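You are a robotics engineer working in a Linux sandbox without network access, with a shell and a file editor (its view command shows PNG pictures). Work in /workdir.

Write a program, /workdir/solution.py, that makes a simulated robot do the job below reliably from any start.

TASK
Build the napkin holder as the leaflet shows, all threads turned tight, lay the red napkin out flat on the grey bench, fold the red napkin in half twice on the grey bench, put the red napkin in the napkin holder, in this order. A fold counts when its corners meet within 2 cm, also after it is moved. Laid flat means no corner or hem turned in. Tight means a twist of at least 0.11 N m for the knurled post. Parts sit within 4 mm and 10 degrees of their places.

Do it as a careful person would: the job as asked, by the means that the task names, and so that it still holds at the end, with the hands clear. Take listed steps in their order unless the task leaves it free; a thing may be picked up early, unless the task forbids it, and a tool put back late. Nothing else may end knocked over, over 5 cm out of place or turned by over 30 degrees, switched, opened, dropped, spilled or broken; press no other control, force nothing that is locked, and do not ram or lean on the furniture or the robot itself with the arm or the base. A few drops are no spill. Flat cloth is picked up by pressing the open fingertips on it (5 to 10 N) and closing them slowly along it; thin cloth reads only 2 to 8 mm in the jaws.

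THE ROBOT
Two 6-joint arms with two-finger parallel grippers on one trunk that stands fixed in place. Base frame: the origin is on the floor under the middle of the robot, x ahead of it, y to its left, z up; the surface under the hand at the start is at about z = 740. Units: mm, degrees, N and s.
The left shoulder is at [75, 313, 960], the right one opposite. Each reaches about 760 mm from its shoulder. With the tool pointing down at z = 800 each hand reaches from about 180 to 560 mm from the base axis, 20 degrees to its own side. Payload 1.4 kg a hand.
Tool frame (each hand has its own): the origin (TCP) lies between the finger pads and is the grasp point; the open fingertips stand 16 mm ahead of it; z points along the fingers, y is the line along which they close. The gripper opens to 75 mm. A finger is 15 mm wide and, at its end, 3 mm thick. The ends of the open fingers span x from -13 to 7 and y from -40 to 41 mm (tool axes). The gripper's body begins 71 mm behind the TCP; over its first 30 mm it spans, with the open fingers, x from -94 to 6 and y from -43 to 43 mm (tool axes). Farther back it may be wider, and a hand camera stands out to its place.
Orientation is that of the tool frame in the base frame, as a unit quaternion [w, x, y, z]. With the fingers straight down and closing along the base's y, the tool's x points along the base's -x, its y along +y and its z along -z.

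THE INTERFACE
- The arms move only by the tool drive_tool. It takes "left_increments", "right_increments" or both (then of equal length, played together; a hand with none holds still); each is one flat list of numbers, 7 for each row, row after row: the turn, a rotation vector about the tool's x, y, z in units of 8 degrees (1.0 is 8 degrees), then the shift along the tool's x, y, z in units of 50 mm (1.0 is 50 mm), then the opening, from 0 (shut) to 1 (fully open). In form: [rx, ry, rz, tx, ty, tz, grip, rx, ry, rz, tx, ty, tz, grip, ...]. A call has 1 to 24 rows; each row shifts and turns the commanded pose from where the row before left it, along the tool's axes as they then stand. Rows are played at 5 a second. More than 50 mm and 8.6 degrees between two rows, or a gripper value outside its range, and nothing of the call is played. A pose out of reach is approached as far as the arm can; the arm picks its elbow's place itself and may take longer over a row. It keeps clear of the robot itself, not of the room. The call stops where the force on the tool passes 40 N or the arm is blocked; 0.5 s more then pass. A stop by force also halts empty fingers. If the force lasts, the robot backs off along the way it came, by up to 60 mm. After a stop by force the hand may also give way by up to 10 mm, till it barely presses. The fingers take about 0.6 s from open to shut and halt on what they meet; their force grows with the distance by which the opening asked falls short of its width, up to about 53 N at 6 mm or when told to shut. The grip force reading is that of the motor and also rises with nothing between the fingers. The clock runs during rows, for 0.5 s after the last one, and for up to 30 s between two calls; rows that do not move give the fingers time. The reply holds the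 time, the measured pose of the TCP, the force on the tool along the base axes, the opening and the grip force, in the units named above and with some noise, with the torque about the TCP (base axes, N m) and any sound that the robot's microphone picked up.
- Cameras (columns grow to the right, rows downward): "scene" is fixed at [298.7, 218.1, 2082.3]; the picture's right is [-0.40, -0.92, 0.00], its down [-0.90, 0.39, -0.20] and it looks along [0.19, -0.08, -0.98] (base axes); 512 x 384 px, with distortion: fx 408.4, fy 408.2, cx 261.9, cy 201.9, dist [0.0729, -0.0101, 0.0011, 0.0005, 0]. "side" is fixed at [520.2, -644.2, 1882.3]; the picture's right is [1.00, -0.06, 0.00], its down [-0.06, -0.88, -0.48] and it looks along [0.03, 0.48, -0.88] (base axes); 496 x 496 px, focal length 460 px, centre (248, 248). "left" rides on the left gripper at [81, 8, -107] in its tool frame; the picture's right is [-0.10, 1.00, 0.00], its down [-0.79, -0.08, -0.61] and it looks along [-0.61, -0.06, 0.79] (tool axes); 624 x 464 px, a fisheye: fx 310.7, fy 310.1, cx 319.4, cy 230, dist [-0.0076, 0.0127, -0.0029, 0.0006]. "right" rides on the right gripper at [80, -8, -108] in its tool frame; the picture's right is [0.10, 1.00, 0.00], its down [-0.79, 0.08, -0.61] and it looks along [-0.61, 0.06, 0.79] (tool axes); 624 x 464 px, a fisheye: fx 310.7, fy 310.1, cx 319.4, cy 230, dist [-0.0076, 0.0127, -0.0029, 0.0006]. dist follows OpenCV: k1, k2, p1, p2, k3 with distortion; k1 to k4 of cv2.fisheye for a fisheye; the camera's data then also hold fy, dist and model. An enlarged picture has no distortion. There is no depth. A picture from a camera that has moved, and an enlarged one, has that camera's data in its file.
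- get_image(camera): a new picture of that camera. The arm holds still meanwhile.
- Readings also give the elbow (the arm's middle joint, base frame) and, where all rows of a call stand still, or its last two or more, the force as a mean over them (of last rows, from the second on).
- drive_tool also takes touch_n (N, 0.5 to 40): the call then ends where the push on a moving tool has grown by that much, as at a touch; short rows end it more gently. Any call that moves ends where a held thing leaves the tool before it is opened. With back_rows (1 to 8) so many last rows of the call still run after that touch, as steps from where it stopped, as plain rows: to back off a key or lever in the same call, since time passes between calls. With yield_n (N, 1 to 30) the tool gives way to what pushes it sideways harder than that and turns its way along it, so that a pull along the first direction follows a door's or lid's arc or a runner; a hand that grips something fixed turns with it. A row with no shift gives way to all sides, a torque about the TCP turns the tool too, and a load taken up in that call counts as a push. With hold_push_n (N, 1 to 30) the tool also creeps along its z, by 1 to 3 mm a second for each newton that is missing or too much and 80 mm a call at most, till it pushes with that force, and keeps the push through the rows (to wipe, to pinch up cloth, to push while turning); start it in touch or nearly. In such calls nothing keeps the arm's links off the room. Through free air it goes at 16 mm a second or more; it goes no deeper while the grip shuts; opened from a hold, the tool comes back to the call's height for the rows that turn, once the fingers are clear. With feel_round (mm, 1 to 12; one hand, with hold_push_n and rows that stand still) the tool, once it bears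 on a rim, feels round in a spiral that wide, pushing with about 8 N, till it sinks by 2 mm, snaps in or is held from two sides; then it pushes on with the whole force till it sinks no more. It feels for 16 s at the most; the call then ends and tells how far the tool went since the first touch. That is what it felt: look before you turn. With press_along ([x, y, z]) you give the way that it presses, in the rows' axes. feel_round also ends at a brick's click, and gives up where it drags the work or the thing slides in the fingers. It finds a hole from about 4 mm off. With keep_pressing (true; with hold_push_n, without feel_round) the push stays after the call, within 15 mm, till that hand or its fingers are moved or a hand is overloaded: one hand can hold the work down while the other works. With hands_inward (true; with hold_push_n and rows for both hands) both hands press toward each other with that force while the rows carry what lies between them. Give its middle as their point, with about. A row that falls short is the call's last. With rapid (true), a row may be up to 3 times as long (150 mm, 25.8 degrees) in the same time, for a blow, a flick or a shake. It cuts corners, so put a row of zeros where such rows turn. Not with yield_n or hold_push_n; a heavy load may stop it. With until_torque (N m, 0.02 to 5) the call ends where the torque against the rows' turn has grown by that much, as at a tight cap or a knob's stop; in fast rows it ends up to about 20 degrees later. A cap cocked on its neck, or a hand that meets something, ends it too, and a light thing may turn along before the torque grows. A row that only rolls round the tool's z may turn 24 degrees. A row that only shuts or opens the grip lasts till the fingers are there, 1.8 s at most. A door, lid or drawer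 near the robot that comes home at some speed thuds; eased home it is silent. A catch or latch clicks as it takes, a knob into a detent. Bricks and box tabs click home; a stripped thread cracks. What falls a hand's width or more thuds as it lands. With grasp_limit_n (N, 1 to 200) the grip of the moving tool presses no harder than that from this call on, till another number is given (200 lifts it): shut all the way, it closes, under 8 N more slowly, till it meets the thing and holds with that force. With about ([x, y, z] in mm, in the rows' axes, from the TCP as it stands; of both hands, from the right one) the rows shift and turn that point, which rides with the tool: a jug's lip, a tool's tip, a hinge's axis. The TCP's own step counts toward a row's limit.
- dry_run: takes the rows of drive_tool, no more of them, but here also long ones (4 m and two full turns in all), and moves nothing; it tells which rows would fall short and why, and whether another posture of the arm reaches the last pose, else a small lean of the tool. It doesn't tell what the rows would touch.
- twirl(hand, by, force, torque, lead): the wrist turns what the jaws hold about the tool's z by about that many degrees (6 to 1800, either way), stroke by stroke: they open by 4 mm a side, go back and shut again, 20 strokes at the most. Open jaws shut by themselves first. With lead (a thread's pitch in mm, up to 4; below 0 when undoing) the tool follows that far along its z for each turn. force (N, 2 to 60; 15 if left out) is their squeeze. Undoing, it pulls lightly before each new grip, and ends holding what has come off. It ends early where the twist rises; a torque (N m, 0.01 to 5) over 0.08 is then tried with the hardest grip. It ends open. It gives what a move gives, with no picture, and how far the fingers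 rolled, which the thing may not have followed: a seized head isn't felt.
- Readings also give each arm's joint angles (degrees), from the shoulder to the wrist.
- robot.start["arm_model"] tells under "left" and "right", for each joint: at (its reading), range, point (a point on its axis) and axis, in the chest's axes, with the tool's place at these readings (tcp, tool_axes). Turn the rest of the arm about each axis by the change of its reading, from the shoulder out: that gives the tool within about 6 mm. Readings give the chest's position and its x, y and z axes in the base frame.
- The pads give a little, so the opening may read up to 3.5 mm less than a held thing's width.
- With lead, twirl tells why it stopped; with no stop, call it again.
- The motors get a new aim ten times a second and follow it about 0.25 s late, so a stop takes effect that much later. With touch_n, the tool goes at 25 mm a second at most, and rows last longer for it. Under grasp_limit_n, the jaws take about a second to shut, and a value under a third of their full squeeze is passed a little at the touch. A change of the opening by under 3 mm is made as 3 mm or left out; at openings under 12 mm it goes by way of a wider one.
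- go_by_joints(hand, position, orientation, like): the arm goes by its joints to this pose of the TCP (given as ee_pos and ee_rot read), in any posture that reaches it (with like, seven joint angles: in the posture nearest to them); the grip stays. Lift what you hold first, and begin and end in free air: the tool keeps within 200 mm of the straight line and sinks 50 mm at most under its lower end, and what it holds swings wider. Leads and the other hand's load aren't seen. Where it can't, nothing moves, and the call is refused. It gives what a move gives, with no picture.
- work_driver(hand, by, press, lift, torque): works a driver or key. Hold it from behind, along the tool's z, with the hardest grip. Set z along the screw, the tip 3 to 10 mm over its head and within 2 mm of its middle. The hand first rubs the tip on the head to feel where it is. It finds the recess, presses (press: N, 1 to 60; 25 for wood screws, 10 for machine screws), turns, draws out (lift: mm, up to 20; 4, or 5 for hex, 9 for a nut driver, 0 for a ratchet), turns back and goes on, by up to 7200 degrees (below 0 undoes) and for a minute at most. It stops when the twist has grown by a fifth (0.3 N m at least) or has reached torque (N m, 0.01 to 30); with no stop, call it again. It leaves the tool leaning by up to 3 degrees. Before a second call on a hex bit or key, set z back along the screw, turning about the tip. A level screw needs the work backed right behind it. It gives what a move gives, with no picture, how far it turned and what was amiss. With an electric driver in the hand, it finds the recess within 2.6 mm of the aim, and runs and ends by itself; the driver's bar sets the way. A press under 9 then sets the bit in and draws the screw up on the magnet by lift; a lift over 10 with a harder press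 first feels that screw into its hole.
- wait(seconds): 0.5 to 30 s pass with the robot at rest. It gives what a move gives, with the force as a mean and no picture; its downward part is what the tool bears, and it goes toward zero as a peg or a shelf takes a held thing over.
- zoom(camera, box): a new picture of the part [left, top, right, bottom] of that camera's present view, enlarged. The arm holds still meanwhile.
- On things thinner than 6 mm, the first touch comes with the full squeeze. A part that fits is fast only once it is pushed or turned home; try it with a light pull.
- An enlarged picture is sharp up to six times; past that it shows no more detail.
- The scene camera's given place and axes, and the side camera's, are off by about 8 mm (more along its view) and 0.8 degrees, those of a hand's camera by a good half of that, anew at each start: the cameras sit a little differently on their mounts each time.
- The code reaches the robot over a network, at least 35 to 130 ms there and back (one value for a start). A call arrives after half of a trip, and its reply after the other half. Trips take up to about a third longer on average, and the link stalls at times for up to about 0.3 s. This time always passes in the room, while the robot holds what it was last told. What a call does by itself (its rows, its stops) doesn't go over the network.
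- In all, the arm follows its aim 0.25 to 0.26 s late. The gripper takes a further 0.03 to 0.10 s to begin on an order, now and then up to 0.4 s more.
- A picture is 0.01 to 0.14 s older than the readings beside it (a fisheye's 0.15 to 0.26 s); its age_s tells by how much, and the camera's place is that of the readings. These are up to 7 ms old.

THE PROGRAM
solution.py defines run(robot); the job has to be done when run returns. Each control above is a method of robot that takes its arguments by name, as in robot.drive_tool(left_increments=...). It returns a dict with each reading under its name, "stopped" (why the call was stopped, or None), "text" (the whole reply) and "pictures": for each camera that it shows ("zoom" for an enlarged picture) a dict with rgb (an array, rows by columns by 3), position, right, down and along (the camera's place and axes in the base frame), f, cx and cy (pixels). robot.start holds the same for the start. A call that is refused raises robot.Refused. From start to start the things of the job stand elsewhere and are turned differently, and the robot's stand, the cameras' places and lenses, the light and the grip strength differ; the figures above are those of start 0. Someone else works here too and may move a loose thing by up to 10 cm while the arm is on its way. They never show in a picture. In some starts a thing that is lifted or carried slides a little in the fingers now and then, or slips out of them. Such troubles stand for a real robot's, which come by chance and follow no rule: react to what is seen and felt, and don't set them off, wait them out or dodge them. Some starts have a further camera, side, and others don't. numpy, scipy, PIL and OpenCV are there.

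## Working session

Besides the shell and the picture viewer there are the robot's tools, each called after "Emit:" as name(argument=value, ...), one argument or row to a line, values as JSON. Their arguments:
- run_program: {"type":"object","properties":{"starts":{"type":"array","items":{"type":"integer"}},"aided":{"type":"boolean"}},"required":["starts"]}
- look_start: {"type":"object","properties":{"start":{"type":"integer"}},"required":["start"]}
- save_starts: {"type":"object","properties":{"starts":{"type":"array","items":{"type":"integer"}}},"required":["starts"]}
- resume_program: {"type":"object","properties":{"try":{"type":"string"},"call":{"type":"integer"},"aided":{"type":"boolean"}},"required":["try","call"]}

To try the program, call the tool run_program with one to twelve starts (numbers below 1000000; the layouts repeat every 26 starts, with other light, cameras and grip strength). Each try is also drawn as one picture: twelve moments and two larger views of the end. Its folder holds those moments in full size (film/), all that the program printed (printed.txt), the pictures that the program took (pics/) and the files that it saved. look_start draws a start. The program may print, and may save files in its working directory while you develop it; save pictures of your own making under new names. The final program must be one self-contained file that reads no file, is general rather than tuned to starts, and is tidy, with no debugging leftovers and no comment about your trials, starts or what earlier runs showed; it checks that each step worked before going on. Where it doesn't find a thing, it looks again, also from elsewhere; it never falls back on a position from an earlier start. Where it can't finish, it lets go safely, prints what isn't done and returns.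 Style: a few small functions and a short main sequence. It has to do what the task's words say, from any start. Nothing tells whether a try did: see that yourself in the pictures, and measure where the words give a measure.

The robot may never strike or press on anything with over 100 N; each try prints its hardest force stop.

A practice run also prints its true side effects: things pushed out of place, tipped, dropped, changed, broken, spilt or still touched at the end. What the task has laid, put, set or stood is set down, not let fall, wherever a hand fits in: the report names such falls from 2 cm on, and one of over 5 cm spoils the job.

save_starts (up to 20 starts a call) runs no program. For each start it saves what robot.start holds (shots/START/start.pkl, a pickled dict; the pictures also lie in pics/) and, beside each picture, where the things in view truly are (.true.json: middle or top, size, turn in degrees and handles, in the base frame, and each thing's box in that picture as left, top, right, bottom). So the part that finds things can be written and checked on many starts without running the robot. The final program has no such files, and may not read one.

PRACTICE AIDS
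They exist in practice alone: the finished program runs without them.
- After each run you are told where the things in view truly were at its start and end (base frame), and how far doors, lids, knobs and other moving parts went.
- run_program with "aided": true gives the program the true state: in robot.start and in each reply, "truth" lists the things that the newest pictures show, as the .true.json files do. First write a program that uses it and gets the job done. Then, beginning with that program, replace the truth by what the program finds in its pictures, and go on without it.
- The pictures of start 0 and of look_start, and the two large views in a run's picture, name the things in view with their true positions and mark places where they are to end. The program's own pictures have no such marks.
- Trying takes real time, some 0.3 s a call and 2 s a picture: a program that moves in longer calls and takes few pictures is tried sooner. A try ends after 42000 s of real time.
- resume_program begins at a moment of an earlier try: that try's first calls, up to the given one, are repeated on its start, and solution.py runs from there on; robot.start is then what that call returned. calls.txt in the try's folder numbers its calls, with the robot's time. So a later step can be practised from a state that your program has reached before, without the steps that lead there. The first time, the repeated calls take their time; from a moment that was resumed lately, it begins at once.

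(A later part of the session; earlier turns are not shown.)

```bash
cd /workdir; cat src/g_cloth.py; cat tests/hooks.py tests/full0.py
```

```text
# ---------------------------------------------------------------- seeing the napkin

NAPKIN, DIAGONAL, CLOTH_Z = 375.0, 530.0, BENCH_Z + 2
STRIPES, FIRST_STRIPE = 50.0, 38.5  # from stripe to stripe, and about how far the first is from a hem
Tip = collections.namedtuple("Tip", "place ways angle true")  # a kink of the outline; `true` is near 1 at a flat corner of the napkin


def redness(logs):
    """High on the napkin, low on its stripes, and about nil on grey and on wood."""
    return logs @ np.float32([1.0, -1.7, 0.7])


def square_to(way):
    return np.array([-way[1], way[0]])


def strip(start, way, steps, aside):
    """Points at steps along a way, each in a row that reaches aside."""
    return start + steps[:, None, None] * way + aside


def stripe_wave(reds, steps):
    """The stripes of a strip as a complex wave, whose angle tells where they lie."""
    profile = reds.mean(1)
    return (profile.mean() - profile) @ np.exp(2j * np.pi * steps / STRIPES)


def wave_shift(wave):
    return np.angle(wave) * STRIPES / (2 * np.pi)


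class Cloth:
    """The napkin as it lies in a plan of the bench."""

    def __init__(self, plan, grey):
        self.plan, self.level, cell = plan, plan.points[0, 0, 2], plan.cell
        red = redness(plan.logs - grey)
        self.red = red = (red - np.median(red[plan.seen & (red < 0.2)])) * plan.seen
        strong = cv2.morphologyEx(np.uint8(red > 0.35), cv2.MORPH_OPEN, disc(3 / cell))
        mask = cv2.morphologyEx(strong, cv2.MORPH_CLOSE, disc(16 / cell)) | cv2.dilate(strong, disc(16 / cell)) & (red > 0.08)
        mask = np.uint8(cv2.GaussianBlur(np.float32(mask), (0, 0), 2 / cell) > 0.7)
        contour = max(cv2.findContours(mask, cv2.RETR_EXTERNAL, cv2.CHAIN_APPROX_NONE)[0], key=cv2.contourArea, default=None)
        require(contour is not None and cv2.contourArea(contour) * cell ** 2 > 8000, "the napkin is not in sight")
        self.mask = cv2.drawContours(np.zeros_like(mask), [contour], 0, 1, -1)
        self.depth = cv2.distanceTransform(self.mask, cv2.DIST_L2, 5) * cell
        self.share = self.mask.sum() * (cell / NAPKIN) ** 2
        self.centre = plan.place(np.argwhere(self.mask).mean(0))
        line = ndimage.gaussian_filter1d(plan.place(contour[:, 0, ::-1]), 1.5, axis=0, mode="wrap")
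        gone = np.r_[0, np.cumsum(norm(np.diff(line, axis=0)))]
        self.outline = np.stack([np.interp(np.arange(0, gone[-1]), gone, c) for c in line.T], -1)
        slope = sum(part * cv2.Sobel(cv2.GaussianBlur(red, (0, 0), 1.5 / cell), -1, *order) for part, order in ((1, (0, 1)), (1j, (1, 0))))
        self.weave = slope ** 4 / (np.abs(slope) ** 2 + 1e-6) * (self.depth > 5)

    def read(self, image, points):
        cells = self.plan.cells(points)[..., ::-1]
        return sample(np.float32(image), cells.reshape(len(cells), -1, 2)).reshape(cells.shape[:-1])

    def squareness(self, where, way):
        """From -1 to 1, how well the stripes in a part of the plan run along and across a direction."""
        weave = self.weave[where]
        return (weave.sum() / complex(*unit(way)) ** 4).real / (np.abs(weave).sum() + 1e-3)

    def tips(self, arm=26):
        ahead, behind = (unit(np.roll(self.outline, s, 0) - self.outline) for s in (-arm, arm))
        angles = np.degrees(np.arccos(np.clip((ahead * behind).sum(1), -1, 1)))
        angles[self.read(self.mask, self.outline + 8 * unit(ahead + behind)) < 0.5] = 180
        return [self.tip(i, angles[i]) for i in np.flatnonzero((angles == ndimage.minimum_filter1d(angles, arm, mode="wrap")) & (angles < 155))]

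    def tip(self, index, angle):
        sides = [np.take(self.outline, index + s * np.arange(8, 52), 0, mode="wrap") for s in (1, -1)]
        ways = np.array([unit(side[22:].mean(0) - side[:22].mean(0)) for side in sides])
        bent = max(np.ptp(side @ square_to(way)) for side, way in zip(sides, ways))
        place = sides[0].mean(0) + ways[0] * np.linalg.lstsq(np.c_[ways[0], -ways[1]], sides[1].mean(0) - sides[0].mean(0), rcond=None)[0][0]
        stripes = self.squareness(norm(self.plan.points[..., :2] - place) < 70, turn(Z, 45)[:2, :2] @ ways.sum(0))
        steps = np.arange(12, 12 + STRIPES)
        tucks = [wave_shift(stripe_wave(self.read(self.red, strip(place, way, steps, steps[::4, None] * other)), steps - FIRST_STRIPE)) for way, other in (ways, ways[::-1])]
        flaws = np.array([abs(ways[0] @ ways[1]) / 0.35, bent / 7, norm(place - self.outline[index]) / 12, (1 - stripes) / 0.7, *np.divide(tucks, 9)])
        return Tip(place if flaws[2] < 0.7 else self.outline[index], ways, angle, float(np.exp(-(flaws ** 4).sum())))

    def rectangle(self):
        """The pose of the smallest rectangle round the napkin, with y along its longer sides, and its size."""
        middle, size, angle = cv2.minAreaRect(np.float32(self.outline))
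        return flat_pose(*middle, angle + 90 * (size[0] > size[1])), np.sort(size)

    def side(self, way):
        """The rectangle's axis that is nearest to a direction, its middle, and its half size along that axis."""
        frame, size = self.rectangle()
        axis = np.abs(way @ frame[:2, :2]).argmax()
        return frame[:2, axis] * np.sign(frame[:2, axis] @ way), at(frame)[:2], size[axis] / 2

    def edge(self, near, outward):
        """Where a line through a point near the outline leaves the napkin."""
        line = near + np.arange(25, -60, -0.5)[:, None] * outward
        return line[np.argmax(self.read(self.mask, line) > 0.5)]

    def margin(self, near, outward):
        """The wave of the top layer's stripes, counted from the outline inward. It moves on by as much as a lower layer sticks out."""
        steps = np.arange(22, 22 + 2 * STRIPES)
        return stripe_wave(self.read(self.red, strip(self.edge(near, outward), -outward, steps, np.arange(-15, 16, 3)[:, None] * square_to(outward))), steps)


def level(room, place):
    """The height of cloth that lies at a place, on the bench or in the holder."""
    return CLOTH_Z + HOLDER_TOP * within(np.r_[place, 0], room.holder, HOLDER_HALF)


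def find_napkin(room):
    """Look at the napkin from above, with the hands out of the way."""
    park(room, *room.rig.hands)
    wide = room.rig.overview()
    rough = Cloth(bench_plan(room, wide, CLOTH_Z, 2.0), room.grey)
    low, high = rough.outline.min(0) - 30, rough.outline.max(0) + 30
    near = room.rig.zoom(wide, box(*zip(low, high), (CLOTH_Z,)))
    return Cloth(Plan(near, level(room, rough.centre), low, high, 1.0), room.grey)


def lies_still(room, cloth):
    """Whether no red shows from above beside the place where the napkin lay."""
    plan = bench_plan(room, room.rig.overview(), CLOTH_Z, 3.0)
    red = plan.points[cv2.erode(np.uint8((redness(plan.logs - room.grey) > 0.5) & plan.seen), disc(1)) > 0][:, :2]
    return sum(cv2.pointPolygonTest(np.float32(cloth.outline[::4]), tuple(point), True) < -10 for point in red) * plan.cell ** 2 < 1000


def seen_shift(hand, cloth, place, guess, reach=18):
    """How far the hand's own camera finds the cloth round a place from where the plan has it."""
    view = hand.picture()
    plan = Plan(view, cloth.level, place + guess[:2] - 64, place + guess[:2] + 64, 1.0)
    valid = plan.seen & ~shaded(plan, view, place_balls(hand.pose, hand_balls(hand.width)[:-8]))
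    points = np.dstack(np.mgrid[:128 + 2 * reach, :128 + 2 * reach]) + plan.low - reach - guess[:2]
    scores = cv2.matchTemplate(cloth.read(cloth.red, points), cv2.GaussianBlur(redness(plan.logs), (0, 0), 1.5), cv2.TM_CCOEFF_NORMED, mask=np.uint8(valid))
    best = np.unravel_index(np.nan_to_num(scores).argmax(), scores.shape)
    print("   seen", hand.name, reach - np.array(best), scores[best], valid.mean())
    return guess + np.r_[reach - np.array(best), 0.0] * (scores[best] > 0.75)


def off_middle(hand, cloth, pinch, drawn):
    """By the stripes in the hand's picture, how far along its closing way the jaws stand from the cloth's point that is to be pinched.
    The cloth has been drawn in from each side by about `drawn`."""
    view, tip, steps = hand.picture(), carry(hand.pose, FINGERTIPS)[:2], 27 + hand.width / 2 + np.arange(STRIPES)
    aside = np.arange(0, 16, 2)[:, None] * square_to(pinch.closing) * np.sign(square_to(pinch.closing) @ (cloth.centre - pinch.place))
    pulls = []
    for way in (pinch.closing, -pinch.closing):
        pixels = view.project(np.pad(strip(tip, way, steps, aside), [(0, 0), (0, 0), (0, 1)], constant_values=CLOTH_Z))
        seen = stripe_wave(redness(np.log(sample(view.rgb, pixels) + 20.0)), steps)
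        planned = stripe_wave(cloth.read(cloth.red, strip(pinch.place, way, steps + drawn, aside)), steps)
        pulls.append(wave_shift(planned / seen))
    return (pulls[0] - pulls[1]) / 2
CAP = 5400
def tcs(room):
    t = things(room.rig, 'red napkin'); return np.array(t[0]['own_corners']) + room.off if t else np.zeros((4, 3))
def pair_gaps(tc): return sorted(round(float(norm(tc[a] - tc[b]))) for a, b in itertools.combinations(range(4), 2))
def state(room, frame):
    tc = tcs(room); p = carry(inv(frame), tc)
    return f'{pair_gaps(tc)[1]:3d} {pair_gaps(tc)[-1]:3d} x' + ' '.join('%4.0f' % v for v in p[:, 0]) + ' y' + ' '.join('%4.0f' % v for v in p[:, 1]) + ' z' + ' '.join('%3.0f' % v for v in p[:, 2])
def _wrap():
    g = globals(); o = dict(g)
    def find_napkin(room):
        c = o['find_napkin'](room); z = c.view = room.rig.last_zoom; count[0] += 1; c.name = f'n{count[0]:02d}'
        z.truth = things(room.rig, 'red napkin'); z.grey = room.grey; z.off = room.off; z.level = c.level; z.holder = room.holder; keep(z, c.name)
        c.open = z.truth[0]['lies_open'] if z.truth else -1; c.tc = tcs(room); cur['c'] = c
        if 'move' in cur: print('ST laid', state(room, getattr(cur['move'], 'end', cur['move'].stops[-1])))
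        checkpoint(room, c.name); clock(room, f'{c.name} open {c.open} share {c.share:.2f} size {c.rectangle()[1].round()}')
        gp = pair_gaps(c.tc)
        tell(f'{count[0]}:' + (f'{c.share * 100:.0f}%' if not z.truth else f'<{gp[-1]}>' if gp[-1] < 60 else f'({gp[0]},{gp[1]})' if gp[1] < 45 else f'{c.open * 100:.0f}'))
        return c
    def persist(room, what, step, recover, most=10):
        def guarded(f):
            def call():
                hot(room.rig.robot)
                try: return f()
                except Failed as e: tell(f'[{str(e)[:28]}]'); raise
                except Exception as e:
                    print(_tb.format_exc()); tell(f'BUG {e!r}'[:60]); t = _tm.time()
                    while _tm.time() - t < 900 and not hot(room.rig.robot): _tm.sleep(5)
                    raise Mishap('bug')
            return call
        return o['persist'](room, what, guarded(step), guarded(recover), most)
    def build_holder(room):
        o['build_holder'](room); checkpoint(room, 'built'); clock(room, 'built'); tell(f'BUILT{(_tm.time() - cur["t0"]) / 60:.0f}')
    def drag_holder(room, *a):
        tell('drag'); return o['drag_holder'](room, *a)
    def fold_and_stow(room):
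        tell('FLAT'); o['fold_and_stow'](room); tell('DONE')
    def lower_hem(room, guess):
        try: return o['lower_hem'](room, guess)
        finally: z = room.rig.last_zoom; z.end = guess; z.grey = room.grey; keep(z, cur['c'].name + 'swing'); print('ST swing', state(room, guess))
    def checker(name, index):
        def check(cloth, *ways):
            cloth.view.ways = ways; keep(cloth.view, cloth.name)
            try: o[name](cloth, *ways)
            except Failed:
                if not cloth.view.truth: raise
                tell('no')
            expect(not cloth.view.truth or pair_gaps(cloth.tc)[index] <= 30, name)
        return check
    def player(play):
        def wrapped(d, cloth):
            kind = {HEM_PULL[0][0]: 'H', ROUGH_PULL[0][0]: 'r', LAP_PULL[0][0]: 'LAP', FOLD_PULL[0][0]: 'F2', STOW_PULL[0][0]: 'STOW'}[d.pull[0][0]] if hasattr(d, 'pull') else 's' if d.widest > d.span else 'T'
            tell(kind + '*' * (len(d.grips) == 1)); cur['move'] = d; print('ST from', state(d.room, d.start), round(d.cost) if d.grips else None, at(d.start).round(), at(d.stops[-1]).round())
            cloth.view.marks = [(p[1].place - 19 * p[1].closing, p[1].place + 19 * p[1].closing) for p in d.grips.values()]; keep(cloth.view, cloth.name)
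            return play(d, cloth)
        return wrapped
    Drape.play, Slide.play = player(Drape.play), player(Slide.play)
    g.update(find_napkin=find_napkin, persist=persist, build_holder=build_holder, drag_holder=drag_holder, fold_and_stow=fold_and_stow, lower_hem=lower_hem,
             check_first_fold=checker('check_first_fold', 1), check_second_fold=checker('check_second_fold', -1))
_wrap()
class Stop(BaseException): pass
_hot = [_tm.time()]; story = []; count = [0]; cur = {}
def hot(robot):
    stops = open('/workdir/stop').read().split() if _os.path.exists('/workdir/stop') else []
    if str(start_no()) in stops or 'all' in stops or _tm.time() - robot.t0 > CAP: raise Stop()
    if _os.path.exists('/workdir/hot.py') and _os.path.getmtime('/workdir/hot.py') != _hot[0]:
        _hot[0] = _os.path.getmtime('/workdir/hot.py'); exec(compile(open('/workdir/hot.py').read(), 'hot.py', 'exec'), globals()); print('[hot]'); return True
_zoom = Rig.zoom
def _zoom2(s, *a, **k):
    s.last_zoom = _zoom(s, *a, **k); return s.last_zoom
Rig.zoom = _zoom2
def tell(s):
    story.append(s); print('STORY', s); open('story.txt', 'w').write(' '.join(story) + f' | {(_tm.time() - cur["t0"]) / 60:.0f}min\n')
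_survey = survey
def survey(room):
    _survey(room); robot = room.rig.robot; cur['room'] = room
    d = [(at(p) - t['centre'])[:2] for n, p in (('napkin holder', room.holder), ('rail board', room.board)) for t in robot.truth if t['name'] == n and 'centre' in t]
    room.off = np.r_[np.mean(d, 0), 0] if d else np.zeros(3); checkpoint(room, 'surveyed'); clock(room, 'surveyed')
_run = run
@guard
def run(robot):
    cur['t0'] = robot.t0
    try: hot(robot); _run(robot)
    except Stop: tell('STOPPED')
    finally: tell('END'); say(open('story.txt').read())
```

```bash
cd /workdir; cat src/b_robot.py src/c_plan.py
```

```text
# ---------------------------------------------------------------- moving the arms

JAW_SPAN = 75.0
JOINT_STIFFNESS = np.array([1.2, 1.2, 1.2, 0.3, 0.2, 0.2])  # N m per degree
FLEX = 0.35  # mm per N by which the arm bends beyond its motors


class Hand:
    """One arm. Poses are true ones: the motors' readings corrected by `offsets` and `base`."""

    def __init__(self, rig, name, side):
        self.rig, self.name, self.side = rig, name, side
        self.offsets, self.base = np.zeros(6), np.zeros(3)
        self.update(rig.robot.start)
        self.command = self.read.copy()
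        self.opening = self.width
        self.mount = inv(self.read) @ View(rig.robot.start["pictures"][name]).pose
        self.part = self.grip = self.grasp = None

    def update(self, reply):
        w, x, y, z = reply[self.name + "_ee_rot"]
        self.read = pose(reply[self.name + "_ee_pos"], Rotation.from_quat([x, y, z, w]).as_matrix())
        self.width, self.squeeze = reply[self.name + "_grip_width"], reply[self.name + "_grasp_force"]
        self.force = np.array(reply.get(self.name + "_mean force", reply[self.name + "_wrist_force"]))

    def true(self, read):
        q = inverse(self.side, read)
        return moved(forward(self.side, q + self.offsets) @ inv(forward(self.side, q)) @ read, self.base)

    def motors(self, tool):
        """What the motors read at one or many true poses."""
        q = self.joints(tool)
        return forward(self.side, q) @ inv(forward(self.side, q + self.offsets)) @ moved(tool, -self.base)

    def joints(self, tools):
        """Motor angles for one or many true poses."""
        tools = np.array(tools)
        tools[..., :3, 3] -= self.base
        return inverse(self.side, tools) - self.offsets

    def slack(self, tools):
        return joint_slack(self.joints(tools))

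    @property
    def pose(self):
        return self.true(self.read)

    @property
    def aim(self):
        return self.true(self.command)

    def line(self, goal, step=45.0, start=None):
        """Poses along the straight way to the goal."""
        start = self.aim if start is None else start
        length, angle = apart(start, goal)
        count = int(max(1, np.ceil(length / step), np.ceil(angle / 7.5)))
        return [blend(start, goal, (i + 1) / count) for i in range(count)]

    def arc(self, goal, start=None):
        """Poses along the way on which all joints turn evenly."""
        start = self.aim if start is None else start
        q0, q1 = self.joints(start), self.joints(goal)
        count = max(2, int(np.abs(q1 - q0).max() / 7))
        while True:
            path = [moved(forward(self.side, q + self.offsets), self.base) for q in np.linspace(q0, q1, count + 1)]
            steps = np.array([apart(a, b) for a, b in zip(path, path[1:])]).max(0) / [45, 7.5]
            if steps.max() <= 1:
                return path[1:]
            count = max(count + 1, int(count * steps.max()))

    def rows(self, path):
        """Turn (pose, opening) pairs into increments, and advance the commanded pose."""
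        out = []
        for goal, opening in path:
            if self.slack(goal) < -8:
                raise Mishap(f"the {self.name} hand cannot reach {at(goal).round()}")
            command = self.motors(goal)
            step = untwist(inv(self.command) @ command)
            out += [*(step[3:] / 8), *(step[:3] / 50), np.clip(opening / JAW_SPAN, 0, 1)]
            self.command, self.opening = command, opening
        return [float(v) for v in out]

    def follow(self, poses, opening=None, **options):
        opening = self.opening if opening is None else opening
        return self.rig.drive({self: [(p, opening) for p in poses]}, **options)

    def go(self, goal, step=45.0, opening=None, **options):
        return self.follow(self.line(goal, step), opening, **options)

    def nudge(self, by, step=45.0, **options):
        return self.go(moved(self.aim, by), step, **options)

    def jaws(self, opening, **options):
        """Set the opening and give the fingers time."""
        self.follow([self.aim] * 2, opening, **options)
        return self.width

    def settle(self, goal, within=1.0, tries=5):
        return self.rig.settle({self: goal}, within, tries)

    def corrected(self, goal, gain=0.8, most=18.0):
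        """The aim that should bring the soft joints from where they rest to the goal."""
        q = self.joints(self.aim) + gain * (self.joints(goal) - self.joints(self.pose))
        aim = moved(forward(self.side, q + self.offsets), self.base) if joint_slack(q) > 0 else goal
        return aim if apart(aim, goal)[0] < most else goal

    def pushing(self, tool, force, point=(0, 0, 0)):
        """The aim that makes the soft joints bear on something at this pose with a force at a point of the tool."""
        q = self.joints(tool) + self.offsets
        ways = [carry(forward(self.side, q + 0.01 * e) - forward(self.side, q), point) for e in np.eye(6)]
        torques = np.array(ways) @ force / np.radians(0.01) / 1000
        return moved(forward(self.side, q + torques / JOINT_STIFFNESS), self.base)

    def picture(self):
        return self.mounted(self.rig.picture(self.name))

    def mounted(self, view):
        view.hand, view.tool, view.width = self, self.pose, self.width
        view.pose = view.tool @ self.mount
        return view


class Rig:
    """The robot with both hands and its cameras."""

    def __init__(self, robot):
        self.robot = robot
        self.left, self.right = Hand(self, "left", 1), Hand(self, "right", -1)
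        self.hands = (self.left, self.right)
        self.scene_pose = View(robot.start["pictures"]["scene"]).pose
        self.heard = ""

    def other(self, hand):
        return self.left if hand is self.right else self.right

    def update(self, reply):
        for hand in self.hands:
            hand.update(reply)
            if hand.part is not None:
                hand.part.pose = hand.pose @ hand.grasp
        self.reply = reply
        self.heard += reply.get("heard") or ""
        return reply

    def drive(self, paths, **options):
        """Play (pose, opening) pairs for one or both hands; returns why they were cut short, if they were."""
        count = max(len(path) for path in paths.values())
        paths = {hand: [(hand.aim, None)] + path + path[-1:] * (count - len(path)) for hand, path in paths.items()}
        longest = np.array([47.0, 8.1]) * (3 if options.get("rapid") else 1)
        cuts = np.max([[np.ceil(apart(a, b) / longest + 1e-6).max() for (a, _), (b, _) in zip(path, path[1:])] for path in paths.values()], 0)
        paths = {hand: [(blend(a, b, (i + 1) / n), opening) for (a, _), (b, opening), n in zip(path, path[1:], cuts) for i in range(int(n))]
                 for hand, path in paths.items()}
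        for first in range(0, int(cuts.sum()), 24):
            rows = {hand.name + "_increments": hand.rows(path[first:first + 24]) for hand, path in paths.items()}
            reply = self.update(self.robot.drive_tool(**rows, **options))
            if reply["stopped"] or "hand out of reach" in reply["text"]:
                for hand in paths:
                    hand.command = hand.read.copy()
                return reply["stopped"] or "out of reach"
        return None

    def settle(self, goals, within=1.0, tries=5):
        """Correct the aims till the hands rest at their goals."""
        for _ in range(tries):
            off = {hand: goal for hand, goal in goals.items()
                   if np.any(np.array(apart(hand.pose, goal)) > [within, 0.5 * within])}
            if not off:
                break
            self.drive({hand: [(p, hand.opening) for p in hand.line(hand.corrected(goal))] for hand, goal in off.items()})

    def picture(self, camera):
        return View(self.robot.get_image(camera=camera)["pictures"][camera])

    def overview(self):
        view = self.picture("scene")
        view.pose = self.scene_pose
        return view

    def zoom(self, view, points, least=80):
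        """An enlarged picture of the part of a view that holds the points."""
        pixels = np.clip(view.project(points), 0, view.size)
        half = np.maximum(np.ptp(pixels, axis=0) / 2 + 6, least / 2 * view.size / view.size.max())
        half = np.minimum(half, view.size / 2)
        middle = np.clip((pixels.min(0) + pixels.max(0)) / 2, half, view.size - half)
        corners = [int(round(v)) for v in np.r_[middle - half, middle + half]]
        camera = view.hand.name if view.hand else "scene"
        near = View(self.robot.zoom(camera=camera, box=corners)["pictures"]["zoom"])
        near.pose, near.hand, near.tool, near.width = view.pose, view.hand, view.tool, view.width
        return near


# ---------------------------------------------------------------- the room, and ways through it

TRUNK = [Block(shift(0, 0, 822), (148, 420, 22), 21), Block(shift(0, 0, 1000), (0, 0, 600), 45)]
TRUNK += [Block(shift(60, y, 900), (0, 0, 80), 68) for y in (-300, 300)]


class Room:
    """What is known of the bench and the things on it."""

    def __init__(self, robot):
        self.rig = Rig(robot)
        self.bench = self.holder = self.board = None
        self.parts, self.heap, self.clutter = [], [], []
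        self.mishaps, self.chance = 0, np.random.default_rng(0)

    def whims(self, shape):
        """Random additions to the scores of plans, so that after mishaps other plans get their turn."""
        return self.chance.normal(0, min(self.mishaps, 4), shape)

    def fixtures(self):
        """The bench, and walls that may stand beside and behind it."""
        x, y = BENCH_SIZE / 2
        return [Block(self.bench @ shift(z=-200), (x, y, 200)), Block(self.bench @ shift(y=y + 215), (2000, 200, 2000)),
                Block(self.bench @ shift(x=x + 200), (200, 2000, 2000))]

    def obstacles(self, without=()):
        blocks = self.fixtures() + self.heap + self.clutter
        if self.holder is not None:
            blocks += [Block(self.holder, (HOLDER_HALF, HOLDER_HALF, HOLDER_TOP)), Block(self.board, (*BOARD_HALF, BOARD_TOP))]
            blocks += [capsule(*carry(self.board, [(x, y, 5), (x, y, 24)]), 8) for x in (-35, 35) for y in (-22, 140)]
            blocks += [capsule(*carry(self.holder, [(x, y, 5), (x, y, SOCKET_TOP - 6)]), 7)
                       for x in (-SOCKET_X, SOCKET_X) for y in (-SOCKET_Y, SOCKET_Y)]
            blocks += [Block(self.holder @ shift(y=SLOT_Y), (39, 6, SLOT_TOP)), Block(self.board @ shift(y=-128), (24, 7, 22))]
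            blocks += [Block(self.holder @ shift(x, STUD_Y), (0, 0, STUD_TOP - 3), 3) for x in (-STUD_X, STUD_X)]
            blocks += [Block(self.board @ shift(x, -75), (0, 0, 16), 3) for x in (-41, 41)]
        for part in self.parts:
            if part not in without and part.pose is not None:
                blocks += part.blocks()
        return blocks

    def clearance(self, hand, tools, width=None, without=(), other=None, load=True):
        """For each tool pose, the least distance from the hand and its load to anything else."""
        tools = np.asarray(tools).reshape(-1, 4, 4)
        balls = hand_balls(hand.opening if width is None else width)
        if hand.part is not None and load:
            balls = np.r_[balls, place_balls(hand.grasp, hand.part.balls)]
        points, least = place_balls(tools, balls)[..., :3], trunk_gap(hand, tools, balls)
        for block in self.obstacles([*without, hand.part]):
            near = norm(tools[:, :3, 3] - block.centre) < block.reach + 340
            if near.any():
                least[near] = np.minimum(least[near], (block.distance(points[near]) - balls[:, 3]).min(1))
        partner = self.rig.other(hand)
        if other is not False:
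            theirs = arm_balls(partner, partner.aim if other is None else other) + [0, 0, 0, 20]
            theirs = theirs[theirs[:, 3] > 29]
            least = np.minimum(least, (norm(points[:, balls[:, 3] > 9, None] - theirs[:, :3])
                                       - balls[balls[:, 3] > 9, 3:] - theirs[:, 3]).min((1, 2)))
        return least


def place_balls(poses, balls):
    """Balls carried by one or many poses."""
    centres = balls[:, :3] @ np.swapaxes(poses[..., :3, :3], -1, -2) + poses[..., None, :3, 3]
    return np.concatenate([centres, np.broadcast_to(balls[:, 3:], (*centres.shape[:-1], 1))], -1)


def trunk_gap(hand, tools, balls):
    """The room left to the robot's own trunk, which it keeps clear of by its motors' readings."""
    points = place_balls(hand.motors(tools), balls)[..., :3]
    return np.min([block.distance(points) - balls[:, 3] for block in TRUNK], (0, -1))


def ball_gap(a, b):
    """The least distance from one or many sets of balls to another."""
    return (norm(a[..., None, :3] - b[:, :3]) - a[..., None, 3] - b[:, 3]).min((-1, -2))


def arm_balls(hand, tool, width=None):
    upper, fore, wrist, _ = arm_frames(hand.side, hand.joints(tool))
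    links = np.r_[np.linspace(at(upper), at(fore), 5), np.linspace(at(fore), at(wrist), 5)]
    return np.r_[place_balls(tool, hand_balls(hand.opening if width is None else width)), np.c_[links, np.full(10, 64.0)]]


def route(room, hand, goal, margin):
    """A free way through the air to the goal, as poses."""
    start = hand.aim
    ends = room.clearance(hand, [start, goal])
    best, best_gap = None, -np.inf
    aside, inward, chance = hand.side * 110 * Y + 40 * Z, 60 * Z - 180 * X, room.chance
    ways = [(0, 0, 0), (50 * Z, 50 * Z, 0), (0, 90 * Z, 0), (90 * Z, 0, 0), (110 * Z, 110 * Z, 0), (0, aside, 0), (aside, 0, 0), (aside, aside, 0),
            (-80 * start[:3, 2], 0, 0), (0, -80 * goal[:3, 2], 0), (-80 * start[:3, 2], -80 * goal[:3, 2], 0), (60 * Z, 60 * Z, 1), (0, 0, 1)]
    ways += [(inward, 0, 0), (0, inward, 0), (inward, 0, 1), (0, inward, 1)]
    ways += [(chance.normal(aside / 3, 60) * (i % 3 != 0), chance.normal(aside / 3, 60) * (i % 3 != 1), i % 2) for i in range(90)]
    for leave, arrive, by_home in ways:
        stops = [moved(start, leave), *[rest_pose(hand)] * by_home, moved(goal, arrive)]
        if np.any(hand.slack(stops) < np.minimum(0.5, hand.slack([start, *[start] * by_home, goal]) - 0.1)):
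            continue
        path = hand.line(stops[0]) if np.any(leave) else []
        for a, b in zip(stops, stops[1:]):
            path += hand.arc(b, a)
        path += hand.line(goal, start=stops[-1]) if np.any(arrive) else []
        dense = [blend(a, b, share) for a, b in zip([start] + path, path) for share in (0.5, 1.0)]
        gone = np.array([[apart(p, end)[0] for end in (start, goal)] for p in dense])
        wanted = np.minimum(margin, (ends - 2 + 0.15 * gone).min(1))
        gap = (room.clearance(hand, dense) - wanted).min()
        if gap > best_gap:
            best, best_gap = path, gap
        if gap >= 0:
            break
    if best_gap < 4 - margin:
        raise Mishap(f"no free way for the {hand.name} hand to {at(goal).round()}")
    return best


def travel(room, hand, goal, opening=None):
    """Move a hand through the air; where it is held up, it tries a wider way."""
    if np.any(np.array(apart(hand.aim, hand.pose)) > (30, 10)):
        hand.command = hand.read.copy()
    for margin in (12, 30, 50):
        path = route(room, hand, goal, margin)
        hand.follow(path + path[-1:], opening)
        if np.all(np.array(apart(hand.pose, goal)) < np.array((9, 2.2)) * (1 if margin == 12 else 1.6)):
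            return
        hand.command = hand.read.copy()
    raise Mishap(f"the {hand.name} hand is blocked")


def rest_pose(hand):
    return shift(290, 340 * hand.side, 960) @ DOWN


def park_pose(room, hand):
    """A pose far to the hand's own side, clear of the walls."""
    for y, yaw in ((470, 30), (470, 0), (445, 0), (420, 0), (395, 0), (370, 0)):
        tool = shift(200, y * hand.side, 980) @ turn(Z, yaw * hand.side) @ DOWN
        balls = place_balls(tool, hand_balls(JAW_SPAN))
        if min((wall.distance(balls[:, :3]) - balls[:, 3]).min() for wall in room.fixtures()) > 20:
            break
    return tool


def park(room, *hands):
    """Move hands out of the scene camera's way."""
    for hand in hands:
        if apart(hand.aim, park_pose(room, hand))[0] > 15:
            travel(room, hand, park_pose(room, hand))


def attitudes(tilts=(0, 15, 30, 45), step=15):
    """Tool orientations that lean from straight down by the given angles."""
    leans = [np.eye(4)] * (0 in tilts) + [turn(turn(Z, a)[:3, 0], t) for t in tilts if t for a in range(0, 360, 30)]
    return np.array([lean @ turn(Z, yaw) @ DOWN for lean in leans for yaw in range(0, 360, step)])


ATTITUDES = attitudes((0, 15, 30, 45, 60, 75))


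def lookouts(room, hand, point, distances, lowest=850.0, gaze=(-0.3, 0, 1)):
    """Free, reachable tool poses whose camera has the point in the open part of its picture."""
    tools = np.concatenate([ATTITUDES] * len(distances))
    sight = np.repeat(distances, len(ATTITUDES))[:, None] * unit(gaze) + at(hand.mount)
    tools[:, :3, 3] = point - np.einsum("nij,nj->ni", tools[:, :3, :3], sight)
    tools = tools[(hand.slack(tools) > 5) & (tools[:, 2, 3] > lowest)]
    return tools[room.clearance(hand, tools, JAW_SPAN if hand.part is None else None) > 25] if len(tools) else tools


def gaze_of(hand, tools, point):
    return unit(point - (tools @ hand.mount)[..., :3, 3])


def look_at(room, hand, point, distance, along=-Z, lowest=850.0):
    """Move a hand's camera so that it sees the point along about the given direction."""
    for stretch in (1.0, 1.3, 1.7, 2.3):
        tools = lookouts(room, hand, point, [distance * stretch], lowest)
        if len(tools):
            effort = np.abs(hand.joints(tools) - hand.joints(hand.aim)).sum(1)
            travel(room, hand, tools[np.argmax(gaze_of(hand, tools, point) @ unit(along) - effort / 1500)])
            return hand.picture()
    raise Mishap(f"the {hand.name} hand cannot look at {point.round()}")
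```

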